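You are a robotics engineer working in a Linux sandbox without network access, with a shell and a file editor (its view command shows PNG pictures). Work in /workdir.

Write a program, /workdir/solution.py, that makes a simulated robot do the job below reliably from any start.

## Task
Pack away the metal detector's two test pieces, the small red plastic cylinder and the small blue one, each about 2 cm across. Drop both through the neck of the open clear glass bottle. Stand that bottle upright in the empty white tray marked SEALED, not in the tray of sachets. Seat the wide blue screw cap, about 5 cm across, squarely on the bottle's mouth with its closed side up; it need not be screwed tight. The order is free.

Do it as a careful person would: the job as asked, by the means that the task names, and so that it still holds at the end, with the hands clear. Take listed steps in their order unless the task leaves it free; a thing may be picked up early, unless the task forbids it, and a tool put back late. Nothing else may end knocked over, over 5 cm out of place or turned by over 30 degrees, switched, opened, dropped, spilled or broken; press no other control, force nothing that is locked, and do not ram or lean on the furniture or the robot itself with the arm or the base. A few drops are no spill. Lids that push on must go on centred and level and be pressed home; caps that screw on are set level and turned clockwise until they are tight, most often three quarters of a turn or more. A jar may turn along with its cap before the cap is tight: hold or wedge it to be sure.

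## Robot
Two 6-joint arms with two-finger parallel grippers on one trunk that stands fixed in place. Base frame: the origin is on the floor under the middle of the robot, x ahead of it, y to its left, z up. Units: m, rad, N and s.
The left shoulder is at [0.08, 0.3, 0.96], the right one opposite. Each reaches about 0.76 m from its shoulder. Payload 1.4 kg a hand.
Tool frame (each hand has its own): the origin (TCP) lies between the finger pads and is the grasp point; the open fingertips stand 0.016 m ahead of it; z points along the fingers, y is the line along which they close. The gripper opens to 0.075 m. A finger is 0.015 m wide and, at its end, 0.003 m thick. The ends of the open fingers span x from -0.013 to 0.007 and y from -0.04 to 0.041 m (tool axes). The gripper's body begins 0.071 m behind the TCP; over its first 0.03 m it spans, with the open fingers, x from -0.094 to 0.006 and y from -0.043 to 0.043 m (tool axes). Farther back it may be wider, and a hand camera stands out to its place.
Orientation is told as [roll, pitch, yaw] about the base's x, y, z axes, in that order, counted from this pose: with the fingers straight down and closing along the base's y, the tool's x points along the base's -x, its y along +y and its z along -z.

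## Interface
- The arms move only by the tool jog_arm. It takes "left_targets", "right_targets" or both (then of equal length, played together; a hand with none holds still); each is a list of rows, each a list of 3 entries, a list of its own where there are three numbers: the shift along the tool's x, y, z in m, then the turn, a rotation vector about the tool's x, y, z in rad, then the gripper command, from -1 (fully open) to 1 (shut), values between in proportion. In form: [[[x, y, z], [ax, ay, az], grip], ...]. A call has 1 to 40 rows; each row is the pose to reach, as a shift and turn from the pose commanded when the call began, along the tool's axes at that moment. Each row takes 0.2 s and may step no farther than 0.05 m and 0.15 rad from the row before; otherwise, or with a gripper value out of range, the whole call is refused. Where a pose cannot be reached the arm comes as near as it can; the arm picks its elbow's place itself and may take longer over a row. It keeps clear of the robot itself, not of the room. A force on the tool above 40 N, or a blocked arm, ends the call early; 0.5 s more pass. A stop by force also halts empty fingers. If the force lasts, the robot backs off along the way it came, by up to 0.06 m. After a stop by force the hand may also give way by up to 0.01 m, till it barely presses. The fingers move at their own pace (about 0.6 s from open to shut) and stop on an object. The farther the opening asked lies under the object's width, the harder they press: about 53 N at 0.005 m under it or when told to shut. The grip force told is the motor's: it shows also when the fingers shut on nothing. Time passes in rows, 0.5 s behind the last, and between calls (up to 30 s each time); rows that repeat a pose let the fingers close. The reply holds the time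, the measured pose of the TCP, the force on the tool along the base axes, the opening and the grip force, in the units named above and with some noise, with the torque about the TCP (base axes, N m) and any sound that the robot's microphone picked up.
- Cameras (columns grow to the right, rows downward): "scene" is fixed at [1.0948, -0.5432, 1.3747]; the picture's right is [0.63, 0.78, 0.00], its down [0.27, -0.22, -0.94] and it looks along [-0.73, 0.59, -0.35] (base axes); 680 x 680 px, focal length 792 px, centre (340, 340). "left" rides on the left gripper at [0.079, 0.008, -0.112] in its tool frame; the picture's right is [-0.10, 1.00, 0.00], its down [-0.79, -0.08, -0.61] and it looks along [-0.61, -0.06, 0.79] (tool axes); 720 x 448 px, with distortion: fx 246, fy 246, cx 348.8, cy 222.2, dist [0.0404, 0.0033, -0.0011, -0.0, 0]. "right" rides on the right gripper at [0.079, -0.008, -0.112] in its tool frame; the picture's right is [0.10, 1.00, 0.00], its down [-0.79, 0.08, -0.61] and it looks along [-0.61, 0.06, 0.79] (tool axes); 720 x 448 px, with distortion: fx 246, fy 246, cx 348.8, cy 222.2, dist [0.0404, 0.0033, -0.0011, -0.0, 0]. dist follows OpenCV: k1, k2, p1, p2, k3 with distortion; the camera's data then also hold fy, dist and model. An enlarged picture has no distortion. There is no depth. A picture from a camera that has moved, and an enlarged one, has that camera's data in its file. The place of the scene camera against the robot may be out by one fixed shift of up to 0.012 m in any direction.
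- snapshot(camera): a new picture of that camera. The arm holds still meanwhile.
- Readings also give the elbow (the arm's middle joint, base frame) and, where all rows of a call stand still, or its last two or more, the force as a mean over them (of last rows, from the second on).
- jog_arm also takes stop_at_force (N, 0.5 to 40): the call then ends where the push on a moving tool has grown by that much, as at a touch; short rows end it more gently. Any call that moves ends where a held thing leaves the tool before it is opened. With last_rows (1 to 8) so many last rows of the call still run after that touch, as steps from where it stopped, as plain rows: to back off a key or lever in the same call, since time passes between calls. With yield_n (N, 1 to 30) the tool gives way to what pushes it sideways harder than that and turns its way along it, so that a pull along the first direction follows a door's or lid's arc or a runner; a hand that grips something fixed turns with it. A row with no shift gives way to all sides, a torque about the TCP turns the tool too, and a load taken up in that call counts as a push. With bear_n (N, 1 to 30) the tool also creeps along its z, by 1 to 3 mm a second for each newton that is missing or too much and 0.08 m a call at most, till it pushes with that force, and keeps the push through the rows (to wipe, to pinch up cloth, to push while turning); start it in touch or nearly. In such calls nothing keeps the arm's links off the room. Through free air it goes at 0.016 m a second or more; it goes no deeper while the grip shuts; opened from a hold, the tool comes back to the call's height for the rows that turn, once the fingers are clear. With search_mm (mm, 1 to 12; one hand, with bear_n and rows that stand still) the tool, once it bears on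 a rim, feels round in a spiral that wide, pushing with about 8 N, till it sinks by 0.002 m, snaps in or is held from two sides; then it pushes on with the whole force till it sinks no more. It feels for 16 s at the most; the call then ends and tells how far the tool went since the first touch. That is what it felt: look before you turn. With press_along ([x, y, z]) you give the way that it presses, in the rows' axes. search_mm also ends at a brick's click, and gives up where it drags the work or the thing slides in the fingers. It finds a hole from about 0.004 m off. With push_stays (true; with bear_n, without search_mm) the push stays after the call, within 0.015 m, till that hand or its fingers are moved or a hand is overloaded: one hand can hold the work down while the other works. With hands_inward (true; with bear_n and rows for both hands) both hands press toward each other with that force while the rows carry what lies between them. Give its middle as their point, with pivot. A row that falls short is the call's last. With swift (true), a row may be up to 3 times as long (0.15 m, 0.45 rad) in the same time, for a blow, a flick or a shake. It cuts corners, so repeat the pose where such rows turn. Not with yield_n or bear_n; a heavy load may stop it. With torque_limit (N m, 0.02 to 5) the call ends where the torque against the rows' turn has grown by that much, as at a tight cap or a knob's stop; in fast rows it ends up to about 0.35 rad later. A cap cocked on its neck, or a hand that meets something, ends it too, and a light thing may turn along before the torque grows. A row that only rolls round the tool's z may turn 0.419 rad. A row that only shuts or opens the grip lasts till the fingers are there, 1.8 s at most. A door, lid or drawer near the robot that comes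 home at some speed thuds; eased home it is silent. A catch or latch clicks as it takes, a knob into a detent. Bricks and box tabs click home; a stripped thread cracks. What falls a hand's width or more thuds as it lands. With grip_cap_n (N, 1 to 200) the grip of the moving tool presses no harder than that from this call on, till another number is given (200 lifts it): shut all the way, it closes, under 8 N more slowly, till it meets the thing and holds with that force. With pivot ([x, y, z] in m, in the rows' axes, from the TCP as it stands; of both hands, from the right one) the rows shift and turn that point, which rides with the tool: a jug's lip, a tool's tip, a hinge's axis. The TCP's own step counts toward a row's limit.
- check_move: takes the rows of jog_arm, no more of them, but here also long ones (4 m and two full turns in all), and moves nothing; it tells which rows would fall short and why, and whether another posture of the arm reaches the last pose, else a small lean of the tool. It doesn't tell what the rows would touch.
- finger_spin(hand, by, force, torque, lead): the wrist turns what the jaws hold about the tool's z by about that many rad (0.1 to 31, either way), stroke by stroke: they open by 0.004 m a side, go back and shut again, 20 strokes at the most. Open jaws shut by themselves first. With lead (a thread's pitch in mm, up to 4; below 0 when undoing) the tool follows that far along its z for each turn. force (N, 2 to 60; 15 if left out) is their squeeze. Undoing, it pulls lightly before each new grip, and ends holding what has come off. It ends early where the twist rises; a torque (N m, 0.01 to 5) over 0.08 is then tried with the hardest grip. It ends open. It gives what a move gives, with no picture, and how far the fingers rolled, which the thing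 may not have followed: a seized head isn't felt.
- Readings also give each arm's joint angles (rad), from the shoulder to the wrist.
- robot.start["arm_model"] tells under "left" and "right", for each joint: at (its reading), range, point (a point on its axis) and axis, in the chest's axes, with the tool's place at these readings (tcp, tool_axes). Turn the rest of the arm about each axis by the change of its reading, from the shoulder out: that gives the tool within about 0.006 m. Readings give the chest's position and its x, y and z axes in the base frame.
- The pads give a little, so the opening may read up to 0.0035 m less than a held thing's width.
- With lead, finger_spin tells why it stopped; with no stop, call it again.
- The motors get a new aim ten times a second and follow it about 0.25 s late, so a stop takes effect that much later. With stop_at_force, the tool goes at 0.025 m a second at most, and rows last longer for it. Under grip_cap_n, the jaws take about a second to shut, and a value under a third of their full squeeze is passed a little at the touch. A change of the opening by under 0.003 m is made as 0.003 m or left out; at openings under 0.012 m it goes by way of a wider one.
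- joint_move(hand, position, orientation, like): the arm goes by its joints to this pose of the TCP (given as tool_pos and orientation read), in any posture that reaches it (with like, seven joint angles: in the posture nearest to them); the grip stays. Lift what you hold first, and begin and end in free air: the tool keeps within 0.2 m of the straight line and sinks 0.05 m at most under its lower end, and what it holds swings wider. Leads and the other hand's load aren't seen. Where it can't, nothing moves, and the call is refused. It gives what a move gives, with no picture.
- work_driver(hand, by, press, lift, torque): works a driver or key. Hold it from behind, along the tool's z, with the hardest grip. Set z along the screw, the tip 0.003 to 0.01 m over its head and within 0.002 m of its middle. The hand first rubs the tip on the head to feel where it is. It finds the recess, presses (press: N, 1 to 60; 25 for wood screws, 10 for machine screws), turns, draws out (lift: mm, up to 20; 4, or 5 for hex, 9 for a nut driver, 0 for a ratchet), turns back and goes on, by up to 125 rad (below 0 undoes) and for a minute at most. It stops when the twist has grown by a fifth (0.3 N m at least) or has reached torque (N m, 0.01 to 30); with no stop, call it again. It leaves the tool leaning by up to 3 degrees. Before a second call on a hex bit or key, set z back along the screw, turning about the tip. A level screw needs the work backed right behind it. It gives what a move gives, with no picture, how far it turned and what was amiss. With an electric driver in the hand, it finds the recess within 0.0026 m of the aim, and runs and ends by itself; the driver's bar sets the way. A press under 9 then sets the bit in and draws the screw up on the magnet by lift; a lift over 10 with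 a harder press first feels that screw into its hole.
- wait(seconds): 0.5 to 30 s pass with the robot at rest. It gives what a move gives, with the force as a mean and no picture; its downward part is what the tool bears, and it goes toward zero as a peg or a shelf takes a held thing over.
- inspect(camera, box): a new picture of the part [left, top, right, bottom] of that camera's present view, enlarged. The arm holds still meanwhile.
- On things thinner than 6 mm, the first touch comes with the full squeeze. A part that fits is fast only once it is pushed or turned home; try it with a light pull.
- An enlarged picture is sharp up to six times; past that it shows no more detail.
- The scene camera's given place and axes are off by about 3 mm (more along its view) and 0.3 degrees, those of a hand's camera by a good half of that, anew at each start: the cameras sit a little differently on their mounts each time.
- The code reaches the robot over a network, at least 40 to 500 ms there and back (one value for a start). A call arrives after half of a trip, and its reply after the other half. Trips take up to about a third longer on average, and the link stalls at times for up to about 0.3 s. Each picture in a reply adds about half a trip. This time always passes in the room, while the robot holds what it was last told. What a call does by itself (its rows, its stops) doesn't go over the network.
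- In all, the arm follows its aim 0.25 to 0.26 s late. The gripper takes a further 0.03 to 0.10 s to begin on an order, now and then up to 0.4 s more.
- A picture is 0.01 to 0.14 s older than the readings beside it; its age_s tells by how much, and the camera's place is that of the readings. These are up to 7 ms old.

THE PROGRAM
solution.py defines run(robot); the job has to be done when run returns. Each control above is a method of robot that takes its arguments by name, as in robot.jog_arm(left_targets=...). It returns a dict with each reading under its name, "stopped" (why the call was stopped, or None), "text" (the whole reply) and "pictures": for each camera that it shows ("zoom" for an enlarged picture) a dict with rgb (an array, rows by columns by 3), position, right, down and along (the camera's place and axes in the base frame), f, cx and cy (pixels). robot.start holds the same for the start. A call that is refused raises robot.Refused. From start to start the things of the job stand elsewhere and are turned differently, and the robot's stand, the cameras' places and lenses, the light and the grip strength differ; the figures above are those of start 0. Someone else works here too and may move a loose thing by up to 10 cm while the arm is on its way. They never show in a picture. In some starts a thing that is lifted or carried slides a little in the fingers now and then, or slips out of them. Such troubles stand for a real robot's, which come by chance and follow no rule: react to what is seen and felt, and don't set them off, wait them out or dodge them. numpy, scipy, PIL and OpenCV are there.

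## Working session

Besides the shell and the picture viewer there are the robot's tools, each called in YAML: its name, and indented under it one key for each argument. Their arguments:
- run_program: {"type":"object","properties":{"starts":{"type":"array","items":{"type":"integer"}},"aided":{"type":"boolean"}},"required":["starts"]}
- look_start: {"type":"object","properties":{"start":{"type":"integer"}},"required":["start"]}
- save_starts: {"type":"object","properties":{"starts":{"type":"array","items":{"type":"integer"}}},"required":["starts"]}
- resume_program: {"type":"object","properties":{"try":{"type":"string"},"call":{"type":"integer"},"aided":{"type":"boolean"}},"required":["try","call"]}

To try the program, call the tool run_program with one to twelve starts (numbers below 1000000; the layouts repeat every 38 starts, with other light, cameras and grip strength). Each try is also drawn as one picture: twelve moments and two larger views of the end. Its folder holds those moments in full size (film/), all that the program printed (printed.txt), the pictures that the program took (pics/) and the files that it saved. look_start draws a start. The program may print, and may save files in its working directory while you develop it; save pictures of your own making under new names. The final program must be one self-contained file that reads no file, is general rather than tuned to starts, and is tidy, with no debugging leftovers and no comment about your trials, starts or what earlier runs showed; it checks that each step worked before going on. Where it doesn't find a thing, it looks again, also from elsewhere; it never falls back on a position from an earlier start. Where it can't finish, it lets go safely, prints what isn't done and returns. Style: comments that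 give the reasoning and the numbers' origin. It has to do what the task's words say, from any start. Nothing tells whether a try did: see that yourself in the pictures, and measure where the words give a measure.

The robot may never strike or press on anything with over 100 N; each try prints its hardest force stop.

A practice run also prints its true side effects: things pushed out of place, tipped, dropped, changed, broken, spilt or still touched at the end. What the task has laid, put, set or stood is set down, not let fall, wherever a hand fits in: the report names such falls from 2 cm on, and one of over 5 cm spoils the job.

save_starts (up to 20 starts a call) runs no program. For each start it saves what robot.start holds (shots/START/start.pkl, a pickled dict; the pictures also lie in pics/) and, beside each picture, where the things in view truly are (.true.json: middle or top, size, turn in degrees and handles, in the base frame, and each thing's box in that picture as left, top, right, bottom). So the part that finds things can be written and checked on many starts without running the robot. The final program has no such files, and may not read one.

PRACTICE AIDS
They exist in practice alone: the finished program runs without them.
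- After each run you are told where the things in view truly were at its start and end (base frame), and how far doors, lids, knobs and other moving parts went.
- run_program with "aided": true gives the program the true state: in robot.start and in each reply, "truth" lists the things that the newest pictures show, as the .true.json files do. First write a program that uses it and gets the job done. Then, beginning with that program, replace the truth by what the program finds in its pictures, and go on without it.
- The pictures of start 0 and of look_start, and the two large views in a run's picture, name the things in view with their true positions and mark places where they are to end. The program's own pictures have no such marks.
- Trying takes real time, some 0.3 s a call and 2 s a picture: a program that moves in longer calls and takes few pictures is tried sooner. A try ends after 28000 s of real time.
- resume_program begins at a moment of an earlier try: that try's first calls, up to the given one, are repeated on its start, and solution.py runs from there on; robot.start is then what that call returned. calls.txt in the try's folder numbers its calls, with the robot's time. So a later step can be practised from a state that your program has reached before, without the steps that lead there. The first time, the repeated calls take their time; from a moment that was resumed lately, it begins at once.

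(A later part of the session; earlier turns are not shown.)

```bash
cd /workdir && cat src/b_view.py src/c_search.py
```

```text
# ---------------------------------------------------------------- pictures

Fit = namedtuple("Fit", "centre axis quality")  # quality: the share of the outline that the picture bears out


def best_of(fits):
    return max(fits, key=lambda fit: fit.quality)


class View:
    """A picture with its camera's place (eye) and axes (columns: right, down, along)."""

    def __init__(self, picture):
        self.rgb = np.ascontiguousarray(picture["rgb"], np.uint8)
        self.eye = np.array(picture["position"], float)
        axes = np.column_stack([picture["right"], picture["down"], picture["along"]])
        self.axes = Rotation.from_matrix(axes).as_matrix()
        self.f = float(picture["f"])
        # The centre is counted from the picture's corner; arrays count from the first pixel's middle.
        self.centre = np.array([picture["cx"], picture["cy"]]) - 0.5
        self.dist = np.array(picture.get("dist", np.zeros(5)), float)
        self.size = np.array(self.rgb.shape[1::-1])
        self.white = np.ones(3)
        self.open = np.ones(self.rgb.shape[:2], bool)  # False where the gripper hides the room

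    def project(self, points):
        local = (points - self.eye) @ self.axes
        xy = np.clip(local[..., :2] / np.maximum(local[..., 2:], 1e-3), -4, 4)
        if self.dist.any():
            k1, k2, p1, p2, k3 = self.dist
            r2 = (xy ** 2).sum(-1, keepdims=True)
            skew = np.array([p2, p1])
            xy = xy * (1 + r2 * (k1 + r2 * (k2 + r2 * k3)) + 2 * (xy @ skew)[..., None]) + r2 * skew
        return xy * self.f + self.centre

    def rays(self, pixels):
        """Unit directions, in the base frame, through these pixels."""
        xy = (np.asarray(pixels, float).reshape(-1, 1, 2) - self.centre) / self.f
        xy = cv2.undistortPoints(xy, np.eye(3), self.dist)[:, 0]
        return unit(np.c_[xy, np.ones(len(xy))]) @ self.axes.T

    def look_up(self, image, pixels):
        """Nearest values of an image; zero outside it."""
        u, v = np.moveaxis(np.rint(pixels).astype(int), -1, 0)
        inside = (u >= 0) & (v >= 0) & (u < self.size[0]) & (v < self.size[1])
        return (image[v * inside, u * inside].T * inside.T).T

    def sees(self, points):
        return self.look_up(self.open, self.project(points))

    def scale(self, point):
        """Pixels to the metre at this point."""
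        return self.f / max((point - self.eye) @ self.axes[:, 2], 0.02)


def room_turn(view, doubt):
    """The rotation that makes the room's straight edges run along the base axes."""
    grey = cv2.cvtColor(view.rgb, cv2.COLOR_RGB2GRAY)
    found = cv2.createLineSegmentDetector().detect(grey)[0]
    if found is None:
        return np.eye(3)
    ends = found.reshape(-1, 2, 2)
    span = length(ends[:, 0] - ends[:, 1])
    keep = (span > 18) & view.look_up(view.open, ends.mean(1))
    if keep.sum() < 10:
        return np.eye(3)
    # Each edge and the eye span a plane, which holds the axis that the edge runs along.
    normals = unit(np.cross(view.rays(ends[keep, 0]), view.rays(ends[keep, 1])))
    trust = (np.minimum(span[keep], 100) / 30) ** 1.5 / 0.012 ** 2
    total = np.zeros(3)
    for gate in np.geomspace(max(doubt, 0.015), 0.006, 14):
        turned = normals @ turn(total).T
        axis = np.eye(3)[np.abs(turned).argmin(1)]
        miss, slope = (turned * axis).sum(1), np.cross(turned, axis)
        weighted = slope.T * trust / (1 + (miss / gate) ** 2) ** 2
        total -= np.linalg.solve(weighted @ slope + np.eye(3) / doubt ** 2, weighted @ miss + total / doubt ** 2)
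    return turn(total)


def white_of(view):
    """The camera's colour cast: walls and steel, which fill most of any picture, are grey."""
    pixels = view.rgb[view.open][::7].astype(float)
    pixels = pixels[(pixels.max(1) < 250) & (pixels.min(1) > 50) & (pixels.min(1) > 0.5 * pixels.max(1))]
    return np.median(pixels / pixels.mean(1, keepdims=True), axis=0) if len(pixels) else np.ones(3)


def tint(rgb, name):
    """How far the thing's own colour outweighs the others: 0 for grey, about 0.6 on the things."""
    red, green, blue = np.moveaxis(rgb, -1, 0)
    own, other = (red, np.maximum(green, blue)) if name == "red piece" else (blue, np.maximum(red, green))
    return (own - other) / (own + 12)


def edge_field(view, blur):
    """Per pixel, the edge's direction as a doubled angle, with a length that saturates at 1.

    An edge is weighed against the grain and against its surroundings, so that faint glass on the bare
    table counts for as much as sharp clutter does.
    """
    image = cv2.GaussianBlur(view.rgb.astype(np.float32), (0, 0), blur)
    gx, gy = (cv2.Sobel(image, -1, *order, scale=0.125) for order in ((1, 0), (0, 1)))
    field = cv2.GaussianBlur(np.dstack([(gx * gx - gy * gy).mean(2), (2 * gx * gy).mean(2)]), (0, 0), 0.8)
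    power = length(field)
    grain = max(4 * np.percentile(power[::3, ::3], 30), 1 / max(blur, 1) ** 2)
    around = cv2.GaussianBlur(power, (0, 0), 3 + 10 * blur)
    return field / (power + grain + 0.5 * around)[..., None] * view.open[..., None]


def edge_match(view, field, points, tangents):
    """For each model point, how well an edge of the picture runs along its tangent (-1 to 1)."""
    pixels = view.project(points)
    tx, ty = np.moveaxis(unit(view.project(points + 1e-3 * tangents) - pixels), -1, 0)
    seen = view.look_up(field, pixels)
    return seen[..., 0] * (ty * ty - tx * tx) - seen[..., 1] * 2 * tx * ty


def ring(radius, height, count):
    """Points and tangents of a level circle."""
    spokes = heading(np.arange(count) * 2 * np.pi / count)
    return radius * spokes + height * UP, np.cross(UP, spokes)


def cylinder_outline(view, shape, centre, axis, count=90):
    """Points on a cylinder's silhouette, evenly spaced in the picture, with their outward normals there."""
    points = centre + np.vstack([ring(r, z, 120)[0] for r, z in shape]) @ swing(UP, axis).T
    pixels = view.project(points)
    hull = cv2.convexHull(pixels.astype(np.float32), returnPoints=False).ravel()
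    hull = np.r_[hull, hull[0]]
    sides = np.diff(pixels[hull], axis=0)
    way = np.r_[0, np.cumsum(length(sides))]
    marks = (np.arange(count) + 0.5) * way[-1] / count
    normals = unit(sides[np.searchsorted(way, marks) - 1]) @ [[0, -1], [1, 0]]
    return np.column_stack([np.interp(marks, way, column) for column in points[hull].T]), normals


def bottle_edges(eye, mouths, parts, count):
    """Points and tangents on the rim's two circles and on both flanks of the profile's first parts."""
    mouths = np.asarray(mouths)[..., None, :]
    toward = (eye - mouths) * LEVEL
    across = np.cross(UP, unit(toward))
    points, tangents = [], []
    # The rim is a ridge between two bevels: from above, the outer bevel's foot shows on the near side
    # and the inner one's on the far side.
    angle = (((np.arange(2 * count) + 0.5) / (2 * count) - 0.5) * np.pi)[:, None]
    for side, foot in ((1, NECK), (-1, BORE)):
        spoke = side * (np.cos(angle) * unit(toward) + np.sin(angle) * across)
        for radius, height in (BOTTLE[0], (foot, BOTTLE[1][1])):
            points.append(mouths + radius * spoke + height * UP)
            tangents.append(np.cross(UP, spoke))
    for (r0, z0), (r1, z1) in zip(BOTTLE[1:1 + parts], BOTTLE[2:]):
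        share = (np.arange(count) + 0.5) / count
        radius, height, flare = r0 + share * (r1 - r0), z0 + share * (z1 - z0), (r1 - r0) / (z1 - z0)
        # On the silhouette the surface's normal is square to the line of sight.
        cos = np.clip((radius + flare * (eye[2] - mouths[..., 2] - height)) / length(toward), -1, 1)[..., None]
        for side in (-1, 1):
            spoke = cos * unit(toward) + side * np.sqrt(1 - cos ** 2) * across
            points.append(mouths + radius[:, None] * spoke + height[:, None] * UP)
            tangents.append(UP + flare * spoke)
    return np.concatenate(points, -2), np.concatenate(tangents, -2)


def bottle_match(view, field, points, tangents):
    """Half of a whole bottle's points are the rim's, half the flanks'. Both must show: any upright fits a flank."""
    match = edge_match(view, field, points, tangents)
    return np.sqrt(np.maximum(match.reshape(*match.shape[:-1], 2, -1).mean(-1), 0).prod(-1))


def snap_to_edges(view, outline, centre, axis, reach, free_axis=False, name=None):
    """Shift (and lean) a model until its outline lies on the picture's edges."""
    image = cv2.GaussianBlur((view.rgb / view.white).astype(np.float32), (0, 0), 0.8)
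    for window in np.geomspace(max(reach, 4), 4, 8):
        points, normals = outline(centre, axis)
        pixels = view.project(points)
        steps = np.arange(-int(window) - 3, int(window) + 4)
        probes = pixels[:, None] + steps[:, None] * normals[:, None]
        along = (normals @ [[0, 1], [-1, 0]])[:, None]
        colours = np.mean([cv2.remap(image, (probes + k * along).astype(np.float32), None, cv2.INTER_LINEAR,
                                     borderMode=cv2.BORDER_REPLICATE) for k in (-2, 0, 2)], axis=0)
        strength = length(np.gradient(colours, axis=1))
        if name:
            own = np.clip(tint(colours, name) / 0.3, 0.05, 1)
            strength *= np.roll(own, 3, axis=1) * (1.3 - np.roll(own, -3, axis=1))
        best = 3 + (strength * np.exp(-(steps / window) ** 2))[:, 3:-3].argmax(1)
        before, peak, after = (strength[np.arange(len(best)), best + k] for k in (-1, 0, 1))
        miss = steps[best] + np.clip(0.5 * (after - before) / np.maximum(2 * peak - before - after, 1e-3), -1, 1)
        clear = peak ** 2 / (peak ** 2 + 2.0 ** 2) * view.sees(points)
        motions = list(np.eye(3)) + [np.cross(pin, points - centre) / 0.02 for pin in np.eye(3) if free_axis]
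        slope = np.column_stack([((view.project(points + 1e-4 * m) - pixels) * normals).sum(1) / 1e-4 for m in motions])
        step = np.zeros(len(motions))
        for gate in (window, window / 2, window / 3, window / 4):
            weighted = slope.T * clear / (1 + ((miss - slope @ step) / gate) ** 2) ** 2
            step = np.linalg.solve(weighted @ slope + np.eye(len(step)) / 0.01 ** 2, weighted @ miss)
        centre = centre + step[:3]
        if free_axis:
            axis = turn(step[3:] / 0.02) @ axis
    return Fit(centre, axis, np.mean(clear * (np.abs(miss - slope @ step) < 1.5)))


def fit_cylinder(view, name, centre, axis=UP, free_axis=False, reach=0.003):
    def outline(centre, axis):
        return cylinder_outline(view, SHAPES[name], centre, axis)
    return snap_to_edges(view, outline, centre, axis, reach * view.scale(centre), free_axis, name)


def peaks(score, spacing, count):
    """Indices of the highest local maxima, best first."""
    found = np.argwhere((score == ndimage.maximum_filter(score, spacing)) & (score > 0))
    return [tuple(index) for index in found[np.argsort(-score[tuple(found.T)])[:count]]]


def seek_cylinder(view, name, guess, axis=UP, free_axis=False):
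    """Find a cylinder anywhere in an enlarged picture: slide its silhouette over the colour, then fit."""
    colour = np.clip((tint(cv2.blur(view.rgb, (3, 3)) / view.white, name) - 0.1) / 0.2, 0, 1).astype(np.float32)
    pixel = view.project(guess)
    outline = view.project(cylinder_outline(view, SHAPES[name], guess, axis, 40)[0]) - pixel
    half = int(1.3 * np.abs(outline).max()) + 2
    inner, outer = (cv2.fillConvexPoly(np.zeros((2 * half + 1,) * 2, np.float32),
                                       np.rint(grow * outline + half).astype(np.int32), 1) for grow in (1, 1.3))
    stamp = inner / inner.sum() - 0.7 * (outer - inner) / (outer - inner).sum()
    score = cv2.filter2D(colour, -1, stamp, borderType=cv2.BORDER_REPLICATE)
    starts = [view.eye + view.rays([u, v])[0] * length(guess - view.eye) for v, u in peaks(score - 0.25, half, 2)]
    return best_of(fit_cylinder(view, name, start, axis, free_axis) for start in starts + [guess])


def mouth_outline(view, mouth, parts=1):
    points, tangents = bottle_edges(view.eye, mouth, parts, 14)
    return points, unit(view.project(points + 1e-4 * tangents) - view.project(points)) @ [[0, -1], [1, 0]]


def seek_mouth(view, guess, depth_doubt, side_doubt=1.0):
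    """Find the bottle's mouth in an enlarged picture, by the edges of its rim and neck."""
    scale, distance = view.scale(guess), length(guess - view.eye)
    stride = max(1, int(round(0.0003 * scale)))
    field = edge_field(view, max(1.0, 0.7 * stride))[::stride, ::stride]
    pad = int(0.04 * scale / stride)
    rows, columns = field.shape[:2]
    cos, sin = (np.pad(field[..., k], pad) for k in (0, 1))
    allowed = length(np.indices((columns, rows)).T * stride - view.project(guess)) < side_doubt * scale
    starts = []
    # Steps of 2.5 % in distance change the rim's radius by less than half a millimetre.
    count = int(np.ceil(depth_doubt / distance / 0.025))
    for ratio in 1.025 ** np.arange(-count, count + 1):
        mouth = view.eye + ratio * (guess - view.eye)
        points, normals = mouth_outline(view, mouth)
        offsets = np.clip(np.rint((view.project(points) - view.project(mouth)) / stride).astype(int) + pad, 0, 2 * pad)
        score = np.zeros((rows, columns), np.float32)
        for (u, v), (nx, ny) in zip(offsets, normals.tolist()):
            score += (nx * nx - ny * ny) * cos[v:v + rows, u:u + columns] + 2 * nx * ny * sin[v:v + rows, u:u + columns]
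        v, u = np.unravel_index((score * allowed).argmax(), score.shape)
        ray = view.rays([u * stride, v * stride])[0]
        starts.append((score[v, u], view.eye + ray * ((mouth - view.eye) @ view.axes[:, 2]) / (ray @ view.axes[:, 2])))
    fits, sharp = [], edge_field(view, 1.0)
    for _, start in sorted(starts, key=lambda start: -start[0])[:3]:
        mouth = snap_to_edges(view, lambda mouth, _: mouth_outline(view, mouth), start, UP, 0.0007 * scale)[0]
        points, tangents = bottle_edges(view.eye, mouth, 4, 20)
        shown = np.maximum(view.sees(points).reshape(2, -1).mean(1), [0.4, 0.25])
        fits.append(Fit(mouth, UP, bottle_match(view, sharp, points, tangents) / np.sqrt(shown.prod())))
    return best_of(fits)


def hide_cylinder(view, name, centre, axis):
    outline = view.project(cylinder_outline(view, SHAPES[name], centre, axis)[0])
    covered = cv2.fillConvexPoly(np.zeros(view.open.shape, np.uint8), outline.astype(np.int32), 1)
    view.open &= cv2.dilate(covered, np.ones((9, 9), np.uint8)) == 0


# ---------------------------------------------------------------- searching the table

CELL = 0.003  # of the grid on which trays are sought: about a pixel of the lookouts' pictures


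def on_level(view, pixels, height):
    """Where the lines of sight through these pixels come down to this height."""
    rays = view.rays(pixels)
    return view.eye + rays * (height - view.eye[2]) / np.minimum(rays[:, 2:], -1e-3)


def in_workspace(points):
    """In front of the robot, and no more than a hand's width beyond either shoulder's reach of 0.76 m."""
    x, y = points[..., 0], points[..., 1]
    return (x > 0.3) & (np.hypot(x - 0.08, np.abs(y) - 0.3) < 0.84)


def colour_mask(view, name):
    return (tint(cv2.blur(view.rgb, (3, 3)) / view.white, name) > 0.22) & view.open


def cylinder_candidates(view, name, height, count=2):
    """Places of the colour patches that look most like the cylinder with its middle at this height."""
    labels, boxes, middles = cv2.connectedComponentsWithStats(colour_mask(view, name).astype(np.uint8))[1:]
    places = on_level(view, np.nan_to_num(middles), height)
    scored = []
    for label in np.flatnonzero(in_workspace(places) & (boxes[:, 4] > 20)):
        outline = view.project(cylinder_outline(view, SHAPES[name], places[label], UP, 24)[0])
        model = cv2.fillConvexPoly(np.zeros(labels.shape, np.uint8), np.rint(outline).astype(np.int32), 1) > 0
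        shared = (labels[model] == label).sum()
        scored.append((shared / (model.sum() + boxes[label, 4] - shared), label))
    return [places[label] for overlap, label in sorted(scored, reverse=True)[:count] if overlap > 0.15]


def table_grid(height, cell):
    """A square of places that holds the workspace however it is turned: x by column, y by row."""
    count = int(1.5 / cell)
    cells = (np.indices((count, count)).T - (count - 1) / 2) * cell
    return np.dstack([cells + [0.6, 0.0], np.full((count, count), height)])


def bottle_candidates(views, count=3):
    """Places of the mouth at which all the pictures together best show the outline of an upright bottle."""
    grid, total = table_grid(TABLE + BOTTLE_HEIGHT + TRAY_FLOOR / 2, 0.004), 0
    for view in views:
        pixels = np.indices(view.size // 2).T * 2
        places = on_level(view, pixels, grid[0, 0, 2]).reshape(*pixels.shape[:2], 3)
        possible, field = in_workspace(places), edge_field(view, 0.3)
        score = np.zeros(possible.shape)
        score[possible] = np.concatenate([bottle_match(view, field, *bottle_edges(view.eye, some, 4, 6))
                                          for some in np.array_split(places[possible], 30)])
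        score = cv2.resize(ndimage.maximum_filter(score, 3), tuple(view.size), interpolation=cv2.INTER_NEAREST)
        total = total + view.look_up(score, view.project(grid))
    return [grid[index] for index in peaks(ndimage.gaussian_filter(total, 0.7), 15, count)]


class Tray:
    """A rectangular tray, by the middle of its rim and the heading of its long side."""

    def __init__(self, size, centre, yaw, quality):
        self.half, self.centre, self.axes = np.array(size[:2]) / 2, centre, turn([0, 0, yaw])
        self.quality = quality

    def outside(self, points):
        """Level distance from the rim's outer edge; negative inside."""
        beyond = np.abs(((points - self.centre) @ self.axes)[..., :2]) - self.half + TRAY_CORNER
        return length(np.maximum(beyond, 0)) + np.minimum(beyond.max(-1), 0) - TRAY_CORNER


def find_tray(views, size, foreign):
    """The best match of a tray's rim in the pictures laid flat at the rim's height. Any share of the tray
    that lies on foreign cells of the grid counts against it."""
    grid, slope = table_grid(TABLE + size[2], CELL), 0
    for view in views:
        pixels = view.project(grid).astype(np.float32)
        grey = cv2.GaussianBlur(cv2.cvtColor(view.rgb, cv2.COLOR_RGB2GRAY).astype(np.float32), (0, 0), 0.7)
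        gradient = np.dstack(np.gradient(cv2.remap(grey, pixels, None, cv2.INTER_LINEAR))[::-1])
        # Glare on the steel fades outward on all sides, as a rim does; the median over 45 mm takes such ramps out.
        gradient -= cv2.resize(cv2.medianBlur(gradient[1::3, 1::3].copy(), 5), gradient.shape[1::-1])
        usable = ndimage.binary_erosion(view.look_up(view.open, pixels), iterations=2) & (grid[..., 0] > 0.3)
        slope = slope + gradient / np.hypot(length(gradient), 2.0)[..., None] * usable[..., None] / len(views)
    count, middle, trays = len(grid), grid.mean((0, 1)), []
    for yaw in np.arange(0, 90, 2) * DEG:
        warp = cv2.getRotationMatrix2D(((count - 1) / 2,) * 2, yaw / DEG, 1)
        turned = cv2.transform(cv2.warpAffine(slope.astype(np.float32), warp, (count, count)), warp[:, :2])
        turned_foreign = cv2.warpAffine(foreign.astype(np.float32), warp, (count, count))
        rising = turned ** 3 / ((turned ** 2).sum(2, keepdims=True) + 1e-6)  # only edges square to the axis count
        for quarter, sides in enumerate((size[:2], size[1::-1])):
            scores = []
            for axis, sign in itertools.product((0, 1), (-1, 1)):
                span = int((sides[1 - axis] / 2 - TRAY_CORNER) / CELL) * 2 + 1
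                run = sign * cv2.blur(rising[..., axis], (span, 1) if axis else (1, span))
                outer, inner = (np.roll(run, -sign * round((sides[axis] / 2 - inset) / CELL), 1 - axis)
                                for inset in (0, TRAY_RIM))
                # The white rim is lit from above: brighter than the wall inside it and, but for glare,
                # than what lies outside.
                scores.append((np.maximum(-outer, 0.5 * outer) + np.maximum(inner, -0.3 * inner)) / 2)
            score = 0.7 * np.mean(scores, 0) + 0.3 * np.min(scores, 0)
            score -= cv2.blur(turned_foreign, [int(side / CELL) for side in sides])
            score *= cv2.warpAffine(in_workspace(grid).astype(np.uint8), warp, (count, count))
            index = np.unravel_index(score.argmax(), score.shape)
            centre = middle + turn([0, 0, yaw]) @ (grid[index] - middle)
            trays.append(Tray(size, centre, yaw + quarter * np.pi / 2, score[index]))
    note('trayq', best_of(trays).quality, best_of(trays).centre)  #DEV
    return best_of(trays)


def printed_cells(views):
    """Where on the grid the sachets lie. Their magenta print covers a fifth of their tray, in patches 90 mm apart."""
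    grid, printed = table_grid(TABLE + 0.02, CELL), False
    for view in views:
        red, green, blue = np.moveaxis(view.look_up(view.rgb, view.project(grid)) / view.white, -1, 0)
        magenta = (red > 1.3 * green + 5) & (blue > 1.15 * green + 5) & (red > 120) & in_workspace(grid)
        printed |= ndimage.uniform_filter(magenta.astype(np.float32), int(0.12 / CELL)) > 0.02
    return printed


def find_sealed_tray(views):
    """The tray marked SEALED is told by its size and by being empty: its lettering may face any way."""
    return find_tray(views, SEALED_TRAY, ndimage.binary_erosion(printed_cells(views), iterations=int(0.04 / CELL)))


def find_sachet_tray(views):
    """This one stands off to the side, where only the camera most nearly over it shows much of it."""
    grid, printed = table_grid(TABLE, CELL), printed_cells(views)
    view = min(views, key=lambda view: length((view.eye - grid[printed]) * LEVEL).sum())
    shown = ndimage.binary_erosion(view.sees(grid), iterations=int(0.045 / CELL))
    return find_tray([view], SACHET_TRAY, shown & ~printed_cells([view]))
```

```bash
cd /workdir && cat src/d_arm.py
```

```text
# ---------------------------------------------------------------- cameras and arms

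FINGERS_DOWN = np.diag([-1.0, 1.0, -1.0])  # tool axes at orientation zero
WIDEST = 0.075
CAMERA = np.array([0.079, 0.0, -0.112])  # on the tool
# Poses from which the left hand overlooks the table (TCP, yaw, tilt, roll); the right one's mirror them. Rolled
# on its side, a hand looks steeply down, so that the glass stands out against the bare table.
LOOKOUTS = (((0.32, 0.25, 1.32), -0.17, 62 * DEG, 2.15), ((0.44, 0.17, 1.26), 0.0, 52 * DEG, 1.8),
            ((0.36, 0.23, 1.13), -0.35, 38 * DEG, 0.0))


class Setback(Exception):
    """A step did not work; the job looks afresh and tries again."""


def attitude(yaw, tilt, roll=0.0):
    """Tool axes with the fingers tilted from straight down toward the heading yaw."""
    return turn([0, 0, yaw]) @ turn([0, -tilt, 0]) @ FINGERS_DOWN @ turn([0, 0, roll])


def between(start, end, step, turn_step=0.13):
    """Poses on the straight way from one pose to another, without the first."""
    shift, spin = end[0] - start[0], rotvec(end[1] @ start[1].T)
    count = int(max(1, np.ceil(length(shift) / step), np.ceil(length(spin) / turn_step)))
    return [(start[0] + shift * k / count, turn(spin * k / count) @ start[1]) for k in range(1, count + 1)]


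def sweep(start, end):
    """Like between, for wide turns: the shortest one may run into the wrist's stop, so yaw, tilt and roll each
    change evenly instead."""
    count = len(between(start, end, 0.03, 0.11)) + 1
    angles = np.linspace(*(Rotation.from_matrix(tool).as_euler("ZYZ") for _, tool in (start, end)), count)
    return list(zip(np.linspace(start[0], end[0], count), Rotation.from_euler("ZYZ", angles).as_matrix()))[1:]


def finger_corners(opening, side):
    """A finger is a pyramid, from its thin tip to a root 25 mm thick (tool axes)."""
    corners = np.array([[0.006, 0, 0.016], [0.002, 0.003, 0.016], [0.007, 0, -0.063],
                        [0.007, 0.025, -0.063], [-0.02, 0.025, -0.063], [-0.065, 0, -0.063]])
    return (corners + [0, opening / 2, 0]) * [1, side, 1]


class Camera:
    """The fixed scene camera, and what the hands' cameras share with it."""

    def __init__(self, robot, name):
        self.robot, self.name = robot, name
        self.post = None  # the lookout at which it stands, if any
        # The true place less the place told. It depends on the arm's posture, so each lookout has its own.
        self.shifts = defaultdict(lambda: np.zeros(3))
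        self.view = None

    def place(self, view):
        view.eye = view.eye + self.shifts[self.post]
        return view

    def correct(self, shift):
        self.shifts[self.post] += shift
        self.view.eye = self.view.eye + shift

    def look(self):
        self.view = self.place(View(self.robot.snapshot(camera=self.name)["pictures"][self.name]))
        self.view.white = white_of(self.view)
        return self.view

    def enlarge(self, point, radius):
        """An enlarged picture of a ball round this point."""
        pixels = self.view.project(point + radius * np.vstack([np.eye(3), -np.eye(3)]) @ self.view.axes.T)
        half = np.maximum(np.ptp(pixels, axis=0) / 2, self.view.size / 12)  # sharp up to six times
        half = np.minimum(half, self.view.size / 2)
        middle = np.clip((pixels.min(0) + pixels.max(0)) / 2, half, self.view.size - half)
        box = np.r_[middle - half, middle + half].tolist()
        view = self.place(View(self.robot.inspect(camera=self.name, box=box)["pictures"]["zoom"]))
        view.white = self.view.white
        return view


class Hand(Camera):
    """One arm with its gripper and camera. Poses given to it are true ones, not the motors' readings."""

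    def __init__(self, robot, side):
        super().__init__(robot, side)
        model = robot.start["arm_model"][side]
        points = np.array(model["point"])
        self.base, self.shoulder, _, elbow, wrist = points[:5] + robot.start["chest position"]
        self.stretch = length(elbow - self.shoulder) + length(wrist - elbow)
        # How far the hand bends down from the forearm's line, with the wrist 0.07 rad short of its stop.
        self.flex = np.arccos(unit(wrist - elbow) @ model["tool_axes"][2])
        self.flex += model["range"][4][1] - model["at"][4] - 0.07
        wrist, swivel = (points[4:6] - model["tcp"]) @ np.transpose(model["tool_axes"])
        self.swivel, self.palm = np.r_[wrist[:2], swivel[2]], swivel[2] - wrist[2]  # where the last two axes cross
        self.reply = robot.start
        self.aim = self.reading()  # the pose last commanded, which rows count from
        self.gap = WIDEST  # the opening last commanded
        self.droop = 0.0  # how far the present load pulls the soft arm down
        self.load = np.zeros(3)  # where the held thing sits, from the TCP in tool axes
        self.twist, self.doubt = np.eye(3), 5 * DEG  # true tool axes against the read ones
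        self.mount = None  # the camera's place and axes on the tool

    def value(self, key):
        return np.array(self.reply[f"{self.name}_{key}"], float)

    def reading(self):
        return self.value("tool_pos"), Rotation.from_euler("xyz", self.value("orientation")).as_matrix() @ FINGERS_DOWN

    def twist_at(self, tcp, tool):
        """The twist in tool axes at a read pose. It comes from the arm's joints, so it doesn't roll with the hand."""
        across = np.cross(UP, tcp + tool @ self.swivel - self.base) @ tool
        roll = turn([0, 0, np.arctan2(across[0], across[1])])
        return roll.T @ self.twist @ roll, roll

    def truly(self, tcp, tool, post=None):
        """The true pose for a read one. An error in pitch lowers the hand too, by a lever of about 0.22 m."""
        return tcp + self.shifts[post] - 0.22 * rotvec(self.twist)[1] * UP, tool @ self.twist_at(tcp, tool)[0]

    def as_reading(self, tcp, tool):
        read = tcp, tool
        for _ in range(2):
            place, axes = self.truly(*read)
            read = read[0] + tcp - place, tool @ axes.T @ read[1]
        return read

    def pose(self):
        return self.truly(*self.reading(), self.post)

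    def bearing(self, point):
        return np.arctan2(point[1] - self.base[1], point[0] - self.base[0])

    def skeleton(self, tcp, tool):
        """Shoulder and wrist at a read pose. Both lie in the upright plane through the base and the swivel."""
        swivel = tcp + tool @ self.swivel
        out = unit((swivel - self.base) * LEVEL)
        shoulder = self.base * LEVEL + out * length((self.shoulder - self.base) * LEVEL) + self.shoulder * UP
        return shoulder, swivel - self.palm * unit((tool[:, 2] @ out) * out + tool[:, 2] * UP)

    def strain(self, tcp, tool, slack=0.0):
        """How far a read pose lies beyond the reach at its height and beyond the wrist's range (both negative if
        it can be taken), and which way is outward. Upper arm and forearm are nearly equally long."""
        shoulder, wrist = self.skeleton(tcp, tool)
        span, palm = wrist - shoulder, tcp + tool @ self.swivel - wrist
        out, reach = unit(span * LEVEL), np.sqrt(max((self.stretch - slack) ** 2 - span[2] ** 2, 0))
        forearm = np.arcsin(unit(span)[2]) - np.arccos(min(length(span) / self.stretch, 1))
        return span @ out - reach, forearm - np.arctan2(palm[2], palm @ out) - self.flex, out

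    def within_reach(self, tcp, tool, slack):
        """A read pose, drawn toward the shoulder till the elbow keeps some bend, and tilted up as the wrist needs."""
        for _ in range(8):
            excess, _, out = self.strain(tcp, tool, slack)
            place = tcp - max(excess, 0) * out
            overbent = self.strain(place, tool)[1]
            if overbent < 0.005:
                break
            tool = turn(0.7 * overbent * np.cross(out, UP)) @ tool
        return place, tool

    def nearest(self, tcp, tool, slack):
        return self.truly(*self.within_reach(*self.as_reading(tcp, tool), slack))

    def place(self, view):
        """Put a picture's camera where it truly is, and mask the gripper."""
        (read_tcp, read_tool), (tcp, tool) = self.reading(), self.pose()
        view.eye, view.axes = tcp + tool @ read_tool.T @ (view.eye - read_tcp), tool @ read_tool.T @ view.axes
        body = np.array(list(itertools.product((0.007, -0.09), (-0.065, 0.065), (-0.06, -0.13))))
        hidden = np.zeros(view.open.shape, np.uint8)
        for corners in [body] + [finger_corners(self.value("opening"), side) for side in (-1, 1)]:
            cv2.fillConvexPoly(hidden, cv2.convexHull(view.project(tcp + corners @ tool.T).astype(np.int32)), 1)
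        view.open = hidden == 0
        return view

    def look(self):
        """Take a picture, and learn from the room's edges in it how the hand is truly turned."""
        view = super().look()
        (read_tcp, read_tool), (tcp, tool) = self.reading(), self.pose()
        self.mount = (view.eye - tcp) @ tool, tool.T @ view.axes
        roll = self.twist_at(read_tcp, read_tool)[1]
        self.twist = turn(roll @ rotvec(read_tool.T @ room_turn(view, self.doubt) @ tool))
        self.doubt = 0.7 * DEG
        self.carry_view()
        return view

    def carry_view(self):
        """Move the last picture's camera to where the hand is now."""
        tcp, tool = self.pose()
        self.view.eye, self.view.axes = tcp + tool @ self.mount[0], tool @ self.mount[1]

    def enlarge(self, point, radius):
        self.carry_view()
        return super().enlarge(point, radius)

    def play(self, aims, slack=0.0005, **options):
        """Command a series of read poses. None is asked beyond the reach: the robot would change its own aim."""
        grip = 1 - 2 * self.gap / WIDEST
        poses = [self.aim]
        for aim in aims:
            poses += between(poses[-1], self.within_reach(*aim, slack), 0.045, 0.14)
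        for first in range(1, len(poses), 40):
            batch = poses[first:first + 40]
            origin, axes = self.aim
            rows = [[((tcp - origin) @ axes).tolist(), rotvec(axes.T @ tool).tolist(), grip] for tcp, tool in batch]
            self.reply = self.robot.jog_arm(**{f"{self.name}_targets": rows}, **options)
            self.aim = batch[-1]
            self.doubt = min(5 * DEG, self.doubt + 0.03 * length(rows[-1][1]))  # the twist changes with the posture
            note('.', self.name[0], len(rows), self.reading()[0], (self.reading()[0] - self.aim[0]) * 1e3, rotvec(self.reading()[1] @ self.aim[1].T) * 1e3, self.value('opening'))  #DEV
            fell_short = "out of reach" in self.reply["text"] and "short by 0.0 m" not in self.reply["text"]
            if self.reply["stopped"] or fell_short:
                tcp, tool = self.reading()
                self.aim = self.within_reach(tcp + self.droop * self.holds() * UP, tool, 0.002)
                self.anchor()
                raise Setback(self.reply["stopped"] or f"the {self.name} arm fell short of its aim")

    def move(self, *poses, step=0.03):
        aims = [self.aim]
        for tcp, tool in poses:
            aims += between(aims[-1], self.as_reading(tcp + self.droop * UP, tool), step)
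        self.play(aims[1:])

    def anchor(self):
        """After a stop the robot's aim is only roughly known. A move to an absolute pose makes it exact again."""
        tcp, tool = self.aim
        angles = Rotation.from_matrix(tool @ FINGERS_DOWN).as_euler("xyz")
        with contextlib.suppress(self.robot.Refused):
            self.reply = self.robot.joint_move(hand=self.name, position=tcp.tolist(), orientation=angles.tolist(),
                                               like=self.value("joint angles").tolist())
            note('.anchor', (self.reading()[0] - self.aim[0]) * 1e3, rotvec(self.reading()[1] @ self.aim[1].T) * 1e3)  #DEV

    def unfold(self):
        """The hand starts at the table's height just before its edge: draw it back, then up."""
        x, y, z = self.pose()[0]
        self.move((np.array([min(x, 0.33), y, z + 0.05]), attitude(0, 0.05)),
                  (np.array([0.32, y, 1.02]), attitude(0, 0.35)), (np.array([0.36, y, 1.12]), attitude(0, 45 * DEG)))

    def go_to_lookout(self, post):
        if self.post != post:
            (x, y, z), yaw, tilt, roll = LOOKOUTS[post]
            side = np.sign(self.base[1])
            pose = np.array([x, side * y, z]), attitude(side * yaw, tilt, side * roll)
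            self.post, self.gap, self.droop = None, WIDEST, 0.0
            self.play(sweep(self.aim, pose), slack=0.008)
            self.anchor()
            self.post = post

    def settle(self, tcp, tool, across=0.001, height=0.003, step=0.01):
        """Go to a pose and work off what the joints' friction leaves; they stick most in height."""
        goal, goal_tool = self.within_reach(*self.as_reading(tcp, tool), 0.001)
        if length(goal - self.reading()[0]) > 0.008:
            self.move((tcp, tool), step=step)
        for _ in range(8):
            place, axes = self.reading()
            miss = goal - place
            if length(miss[:2]) < across and abs(miss[2]) < height:
                break
            lead = np.clip(self.aim[0] + 0.7 * miss - goal, [-0.03, -0.03, -0.008], 0.03)  # no leaning on the table
            spin = np.clip(rotvec(self.aim[1] @ goal_tool.T) + 0.4 * rotvec(goal_tool @ axes.T), -0.05, 0.05)
            self.play(between(self.aim, (goal + lead, turn(spin) @ goal_tool), step))

    def come_down(self, aim):
        """Run up to an aim from the side and from above. Coming the same way each time, the joints' friction and
        backlash leave the same lag, to about half a millimetre."""
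        tcp, tool = aim
        top = tcp + 0.03 * UP
        way = [self.aim, (self.aim[0] * LEVEL + top * UP, self.aim[1]),
               (top + 0.012 * heading(self.bearing(tcp) + np.pi / 2), tool), (tcp + 0.02 * UP, tool), aim]
        self.play([pose for start, end in zip(way, way[1:]) for pose in between(start, end, 0.007)])

    def set_gap(self, gap, **options):
        """Open or shut the fingers; returns the opening that they reach."""
        self.gap, self.droop = gap, 0.0
        self.play([self.aim] * 3, **options)
        return self.value("opening")

    def lower(self, depth):
        """Sink by this much in short steps, or until something bears the load. Returns the depth that is left.

        The force reading is too rough for a light touch. A touch shows in the soft arm staying behind its aim:
        first the droop goes, as the weight is taken over, and then it presses with a few newtons.
        """
        floor, lags = self.reading()[0][2] - depth, []
        for _ in range(60):
            left = self.reading()[0][2] - floor
            lags.append(self.reading()[0][2] - self.aim[0][2])
            if left < 0.0015 or (lags[-1] > max(min(lags) + 0.008, -0.004) and lags[-1] - lags[-2] > 0.0025):
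                break
            self.play([(self.aim[0] - min(left + 0.001, 0.005) * UP, self.aim[1])])
        note('lower', np.round(np.array(lags) * 1e3, 1), left * 1e3)  #DEV
        pressed = lags[-1] - max(min(lags), -0.004)
        if pressed > 0.006:  # take the pressure off, or the hand would dive as it opens
            self.play([(self.aim[0] + (pressed - 0.004) * UP, self.aim[1])])
        return left

    def holds(self):
        """Shut fingers that stay more than 15 mm apart have something between them."""
        return self.gap == 0 and self.value("opening") > 0.015
```

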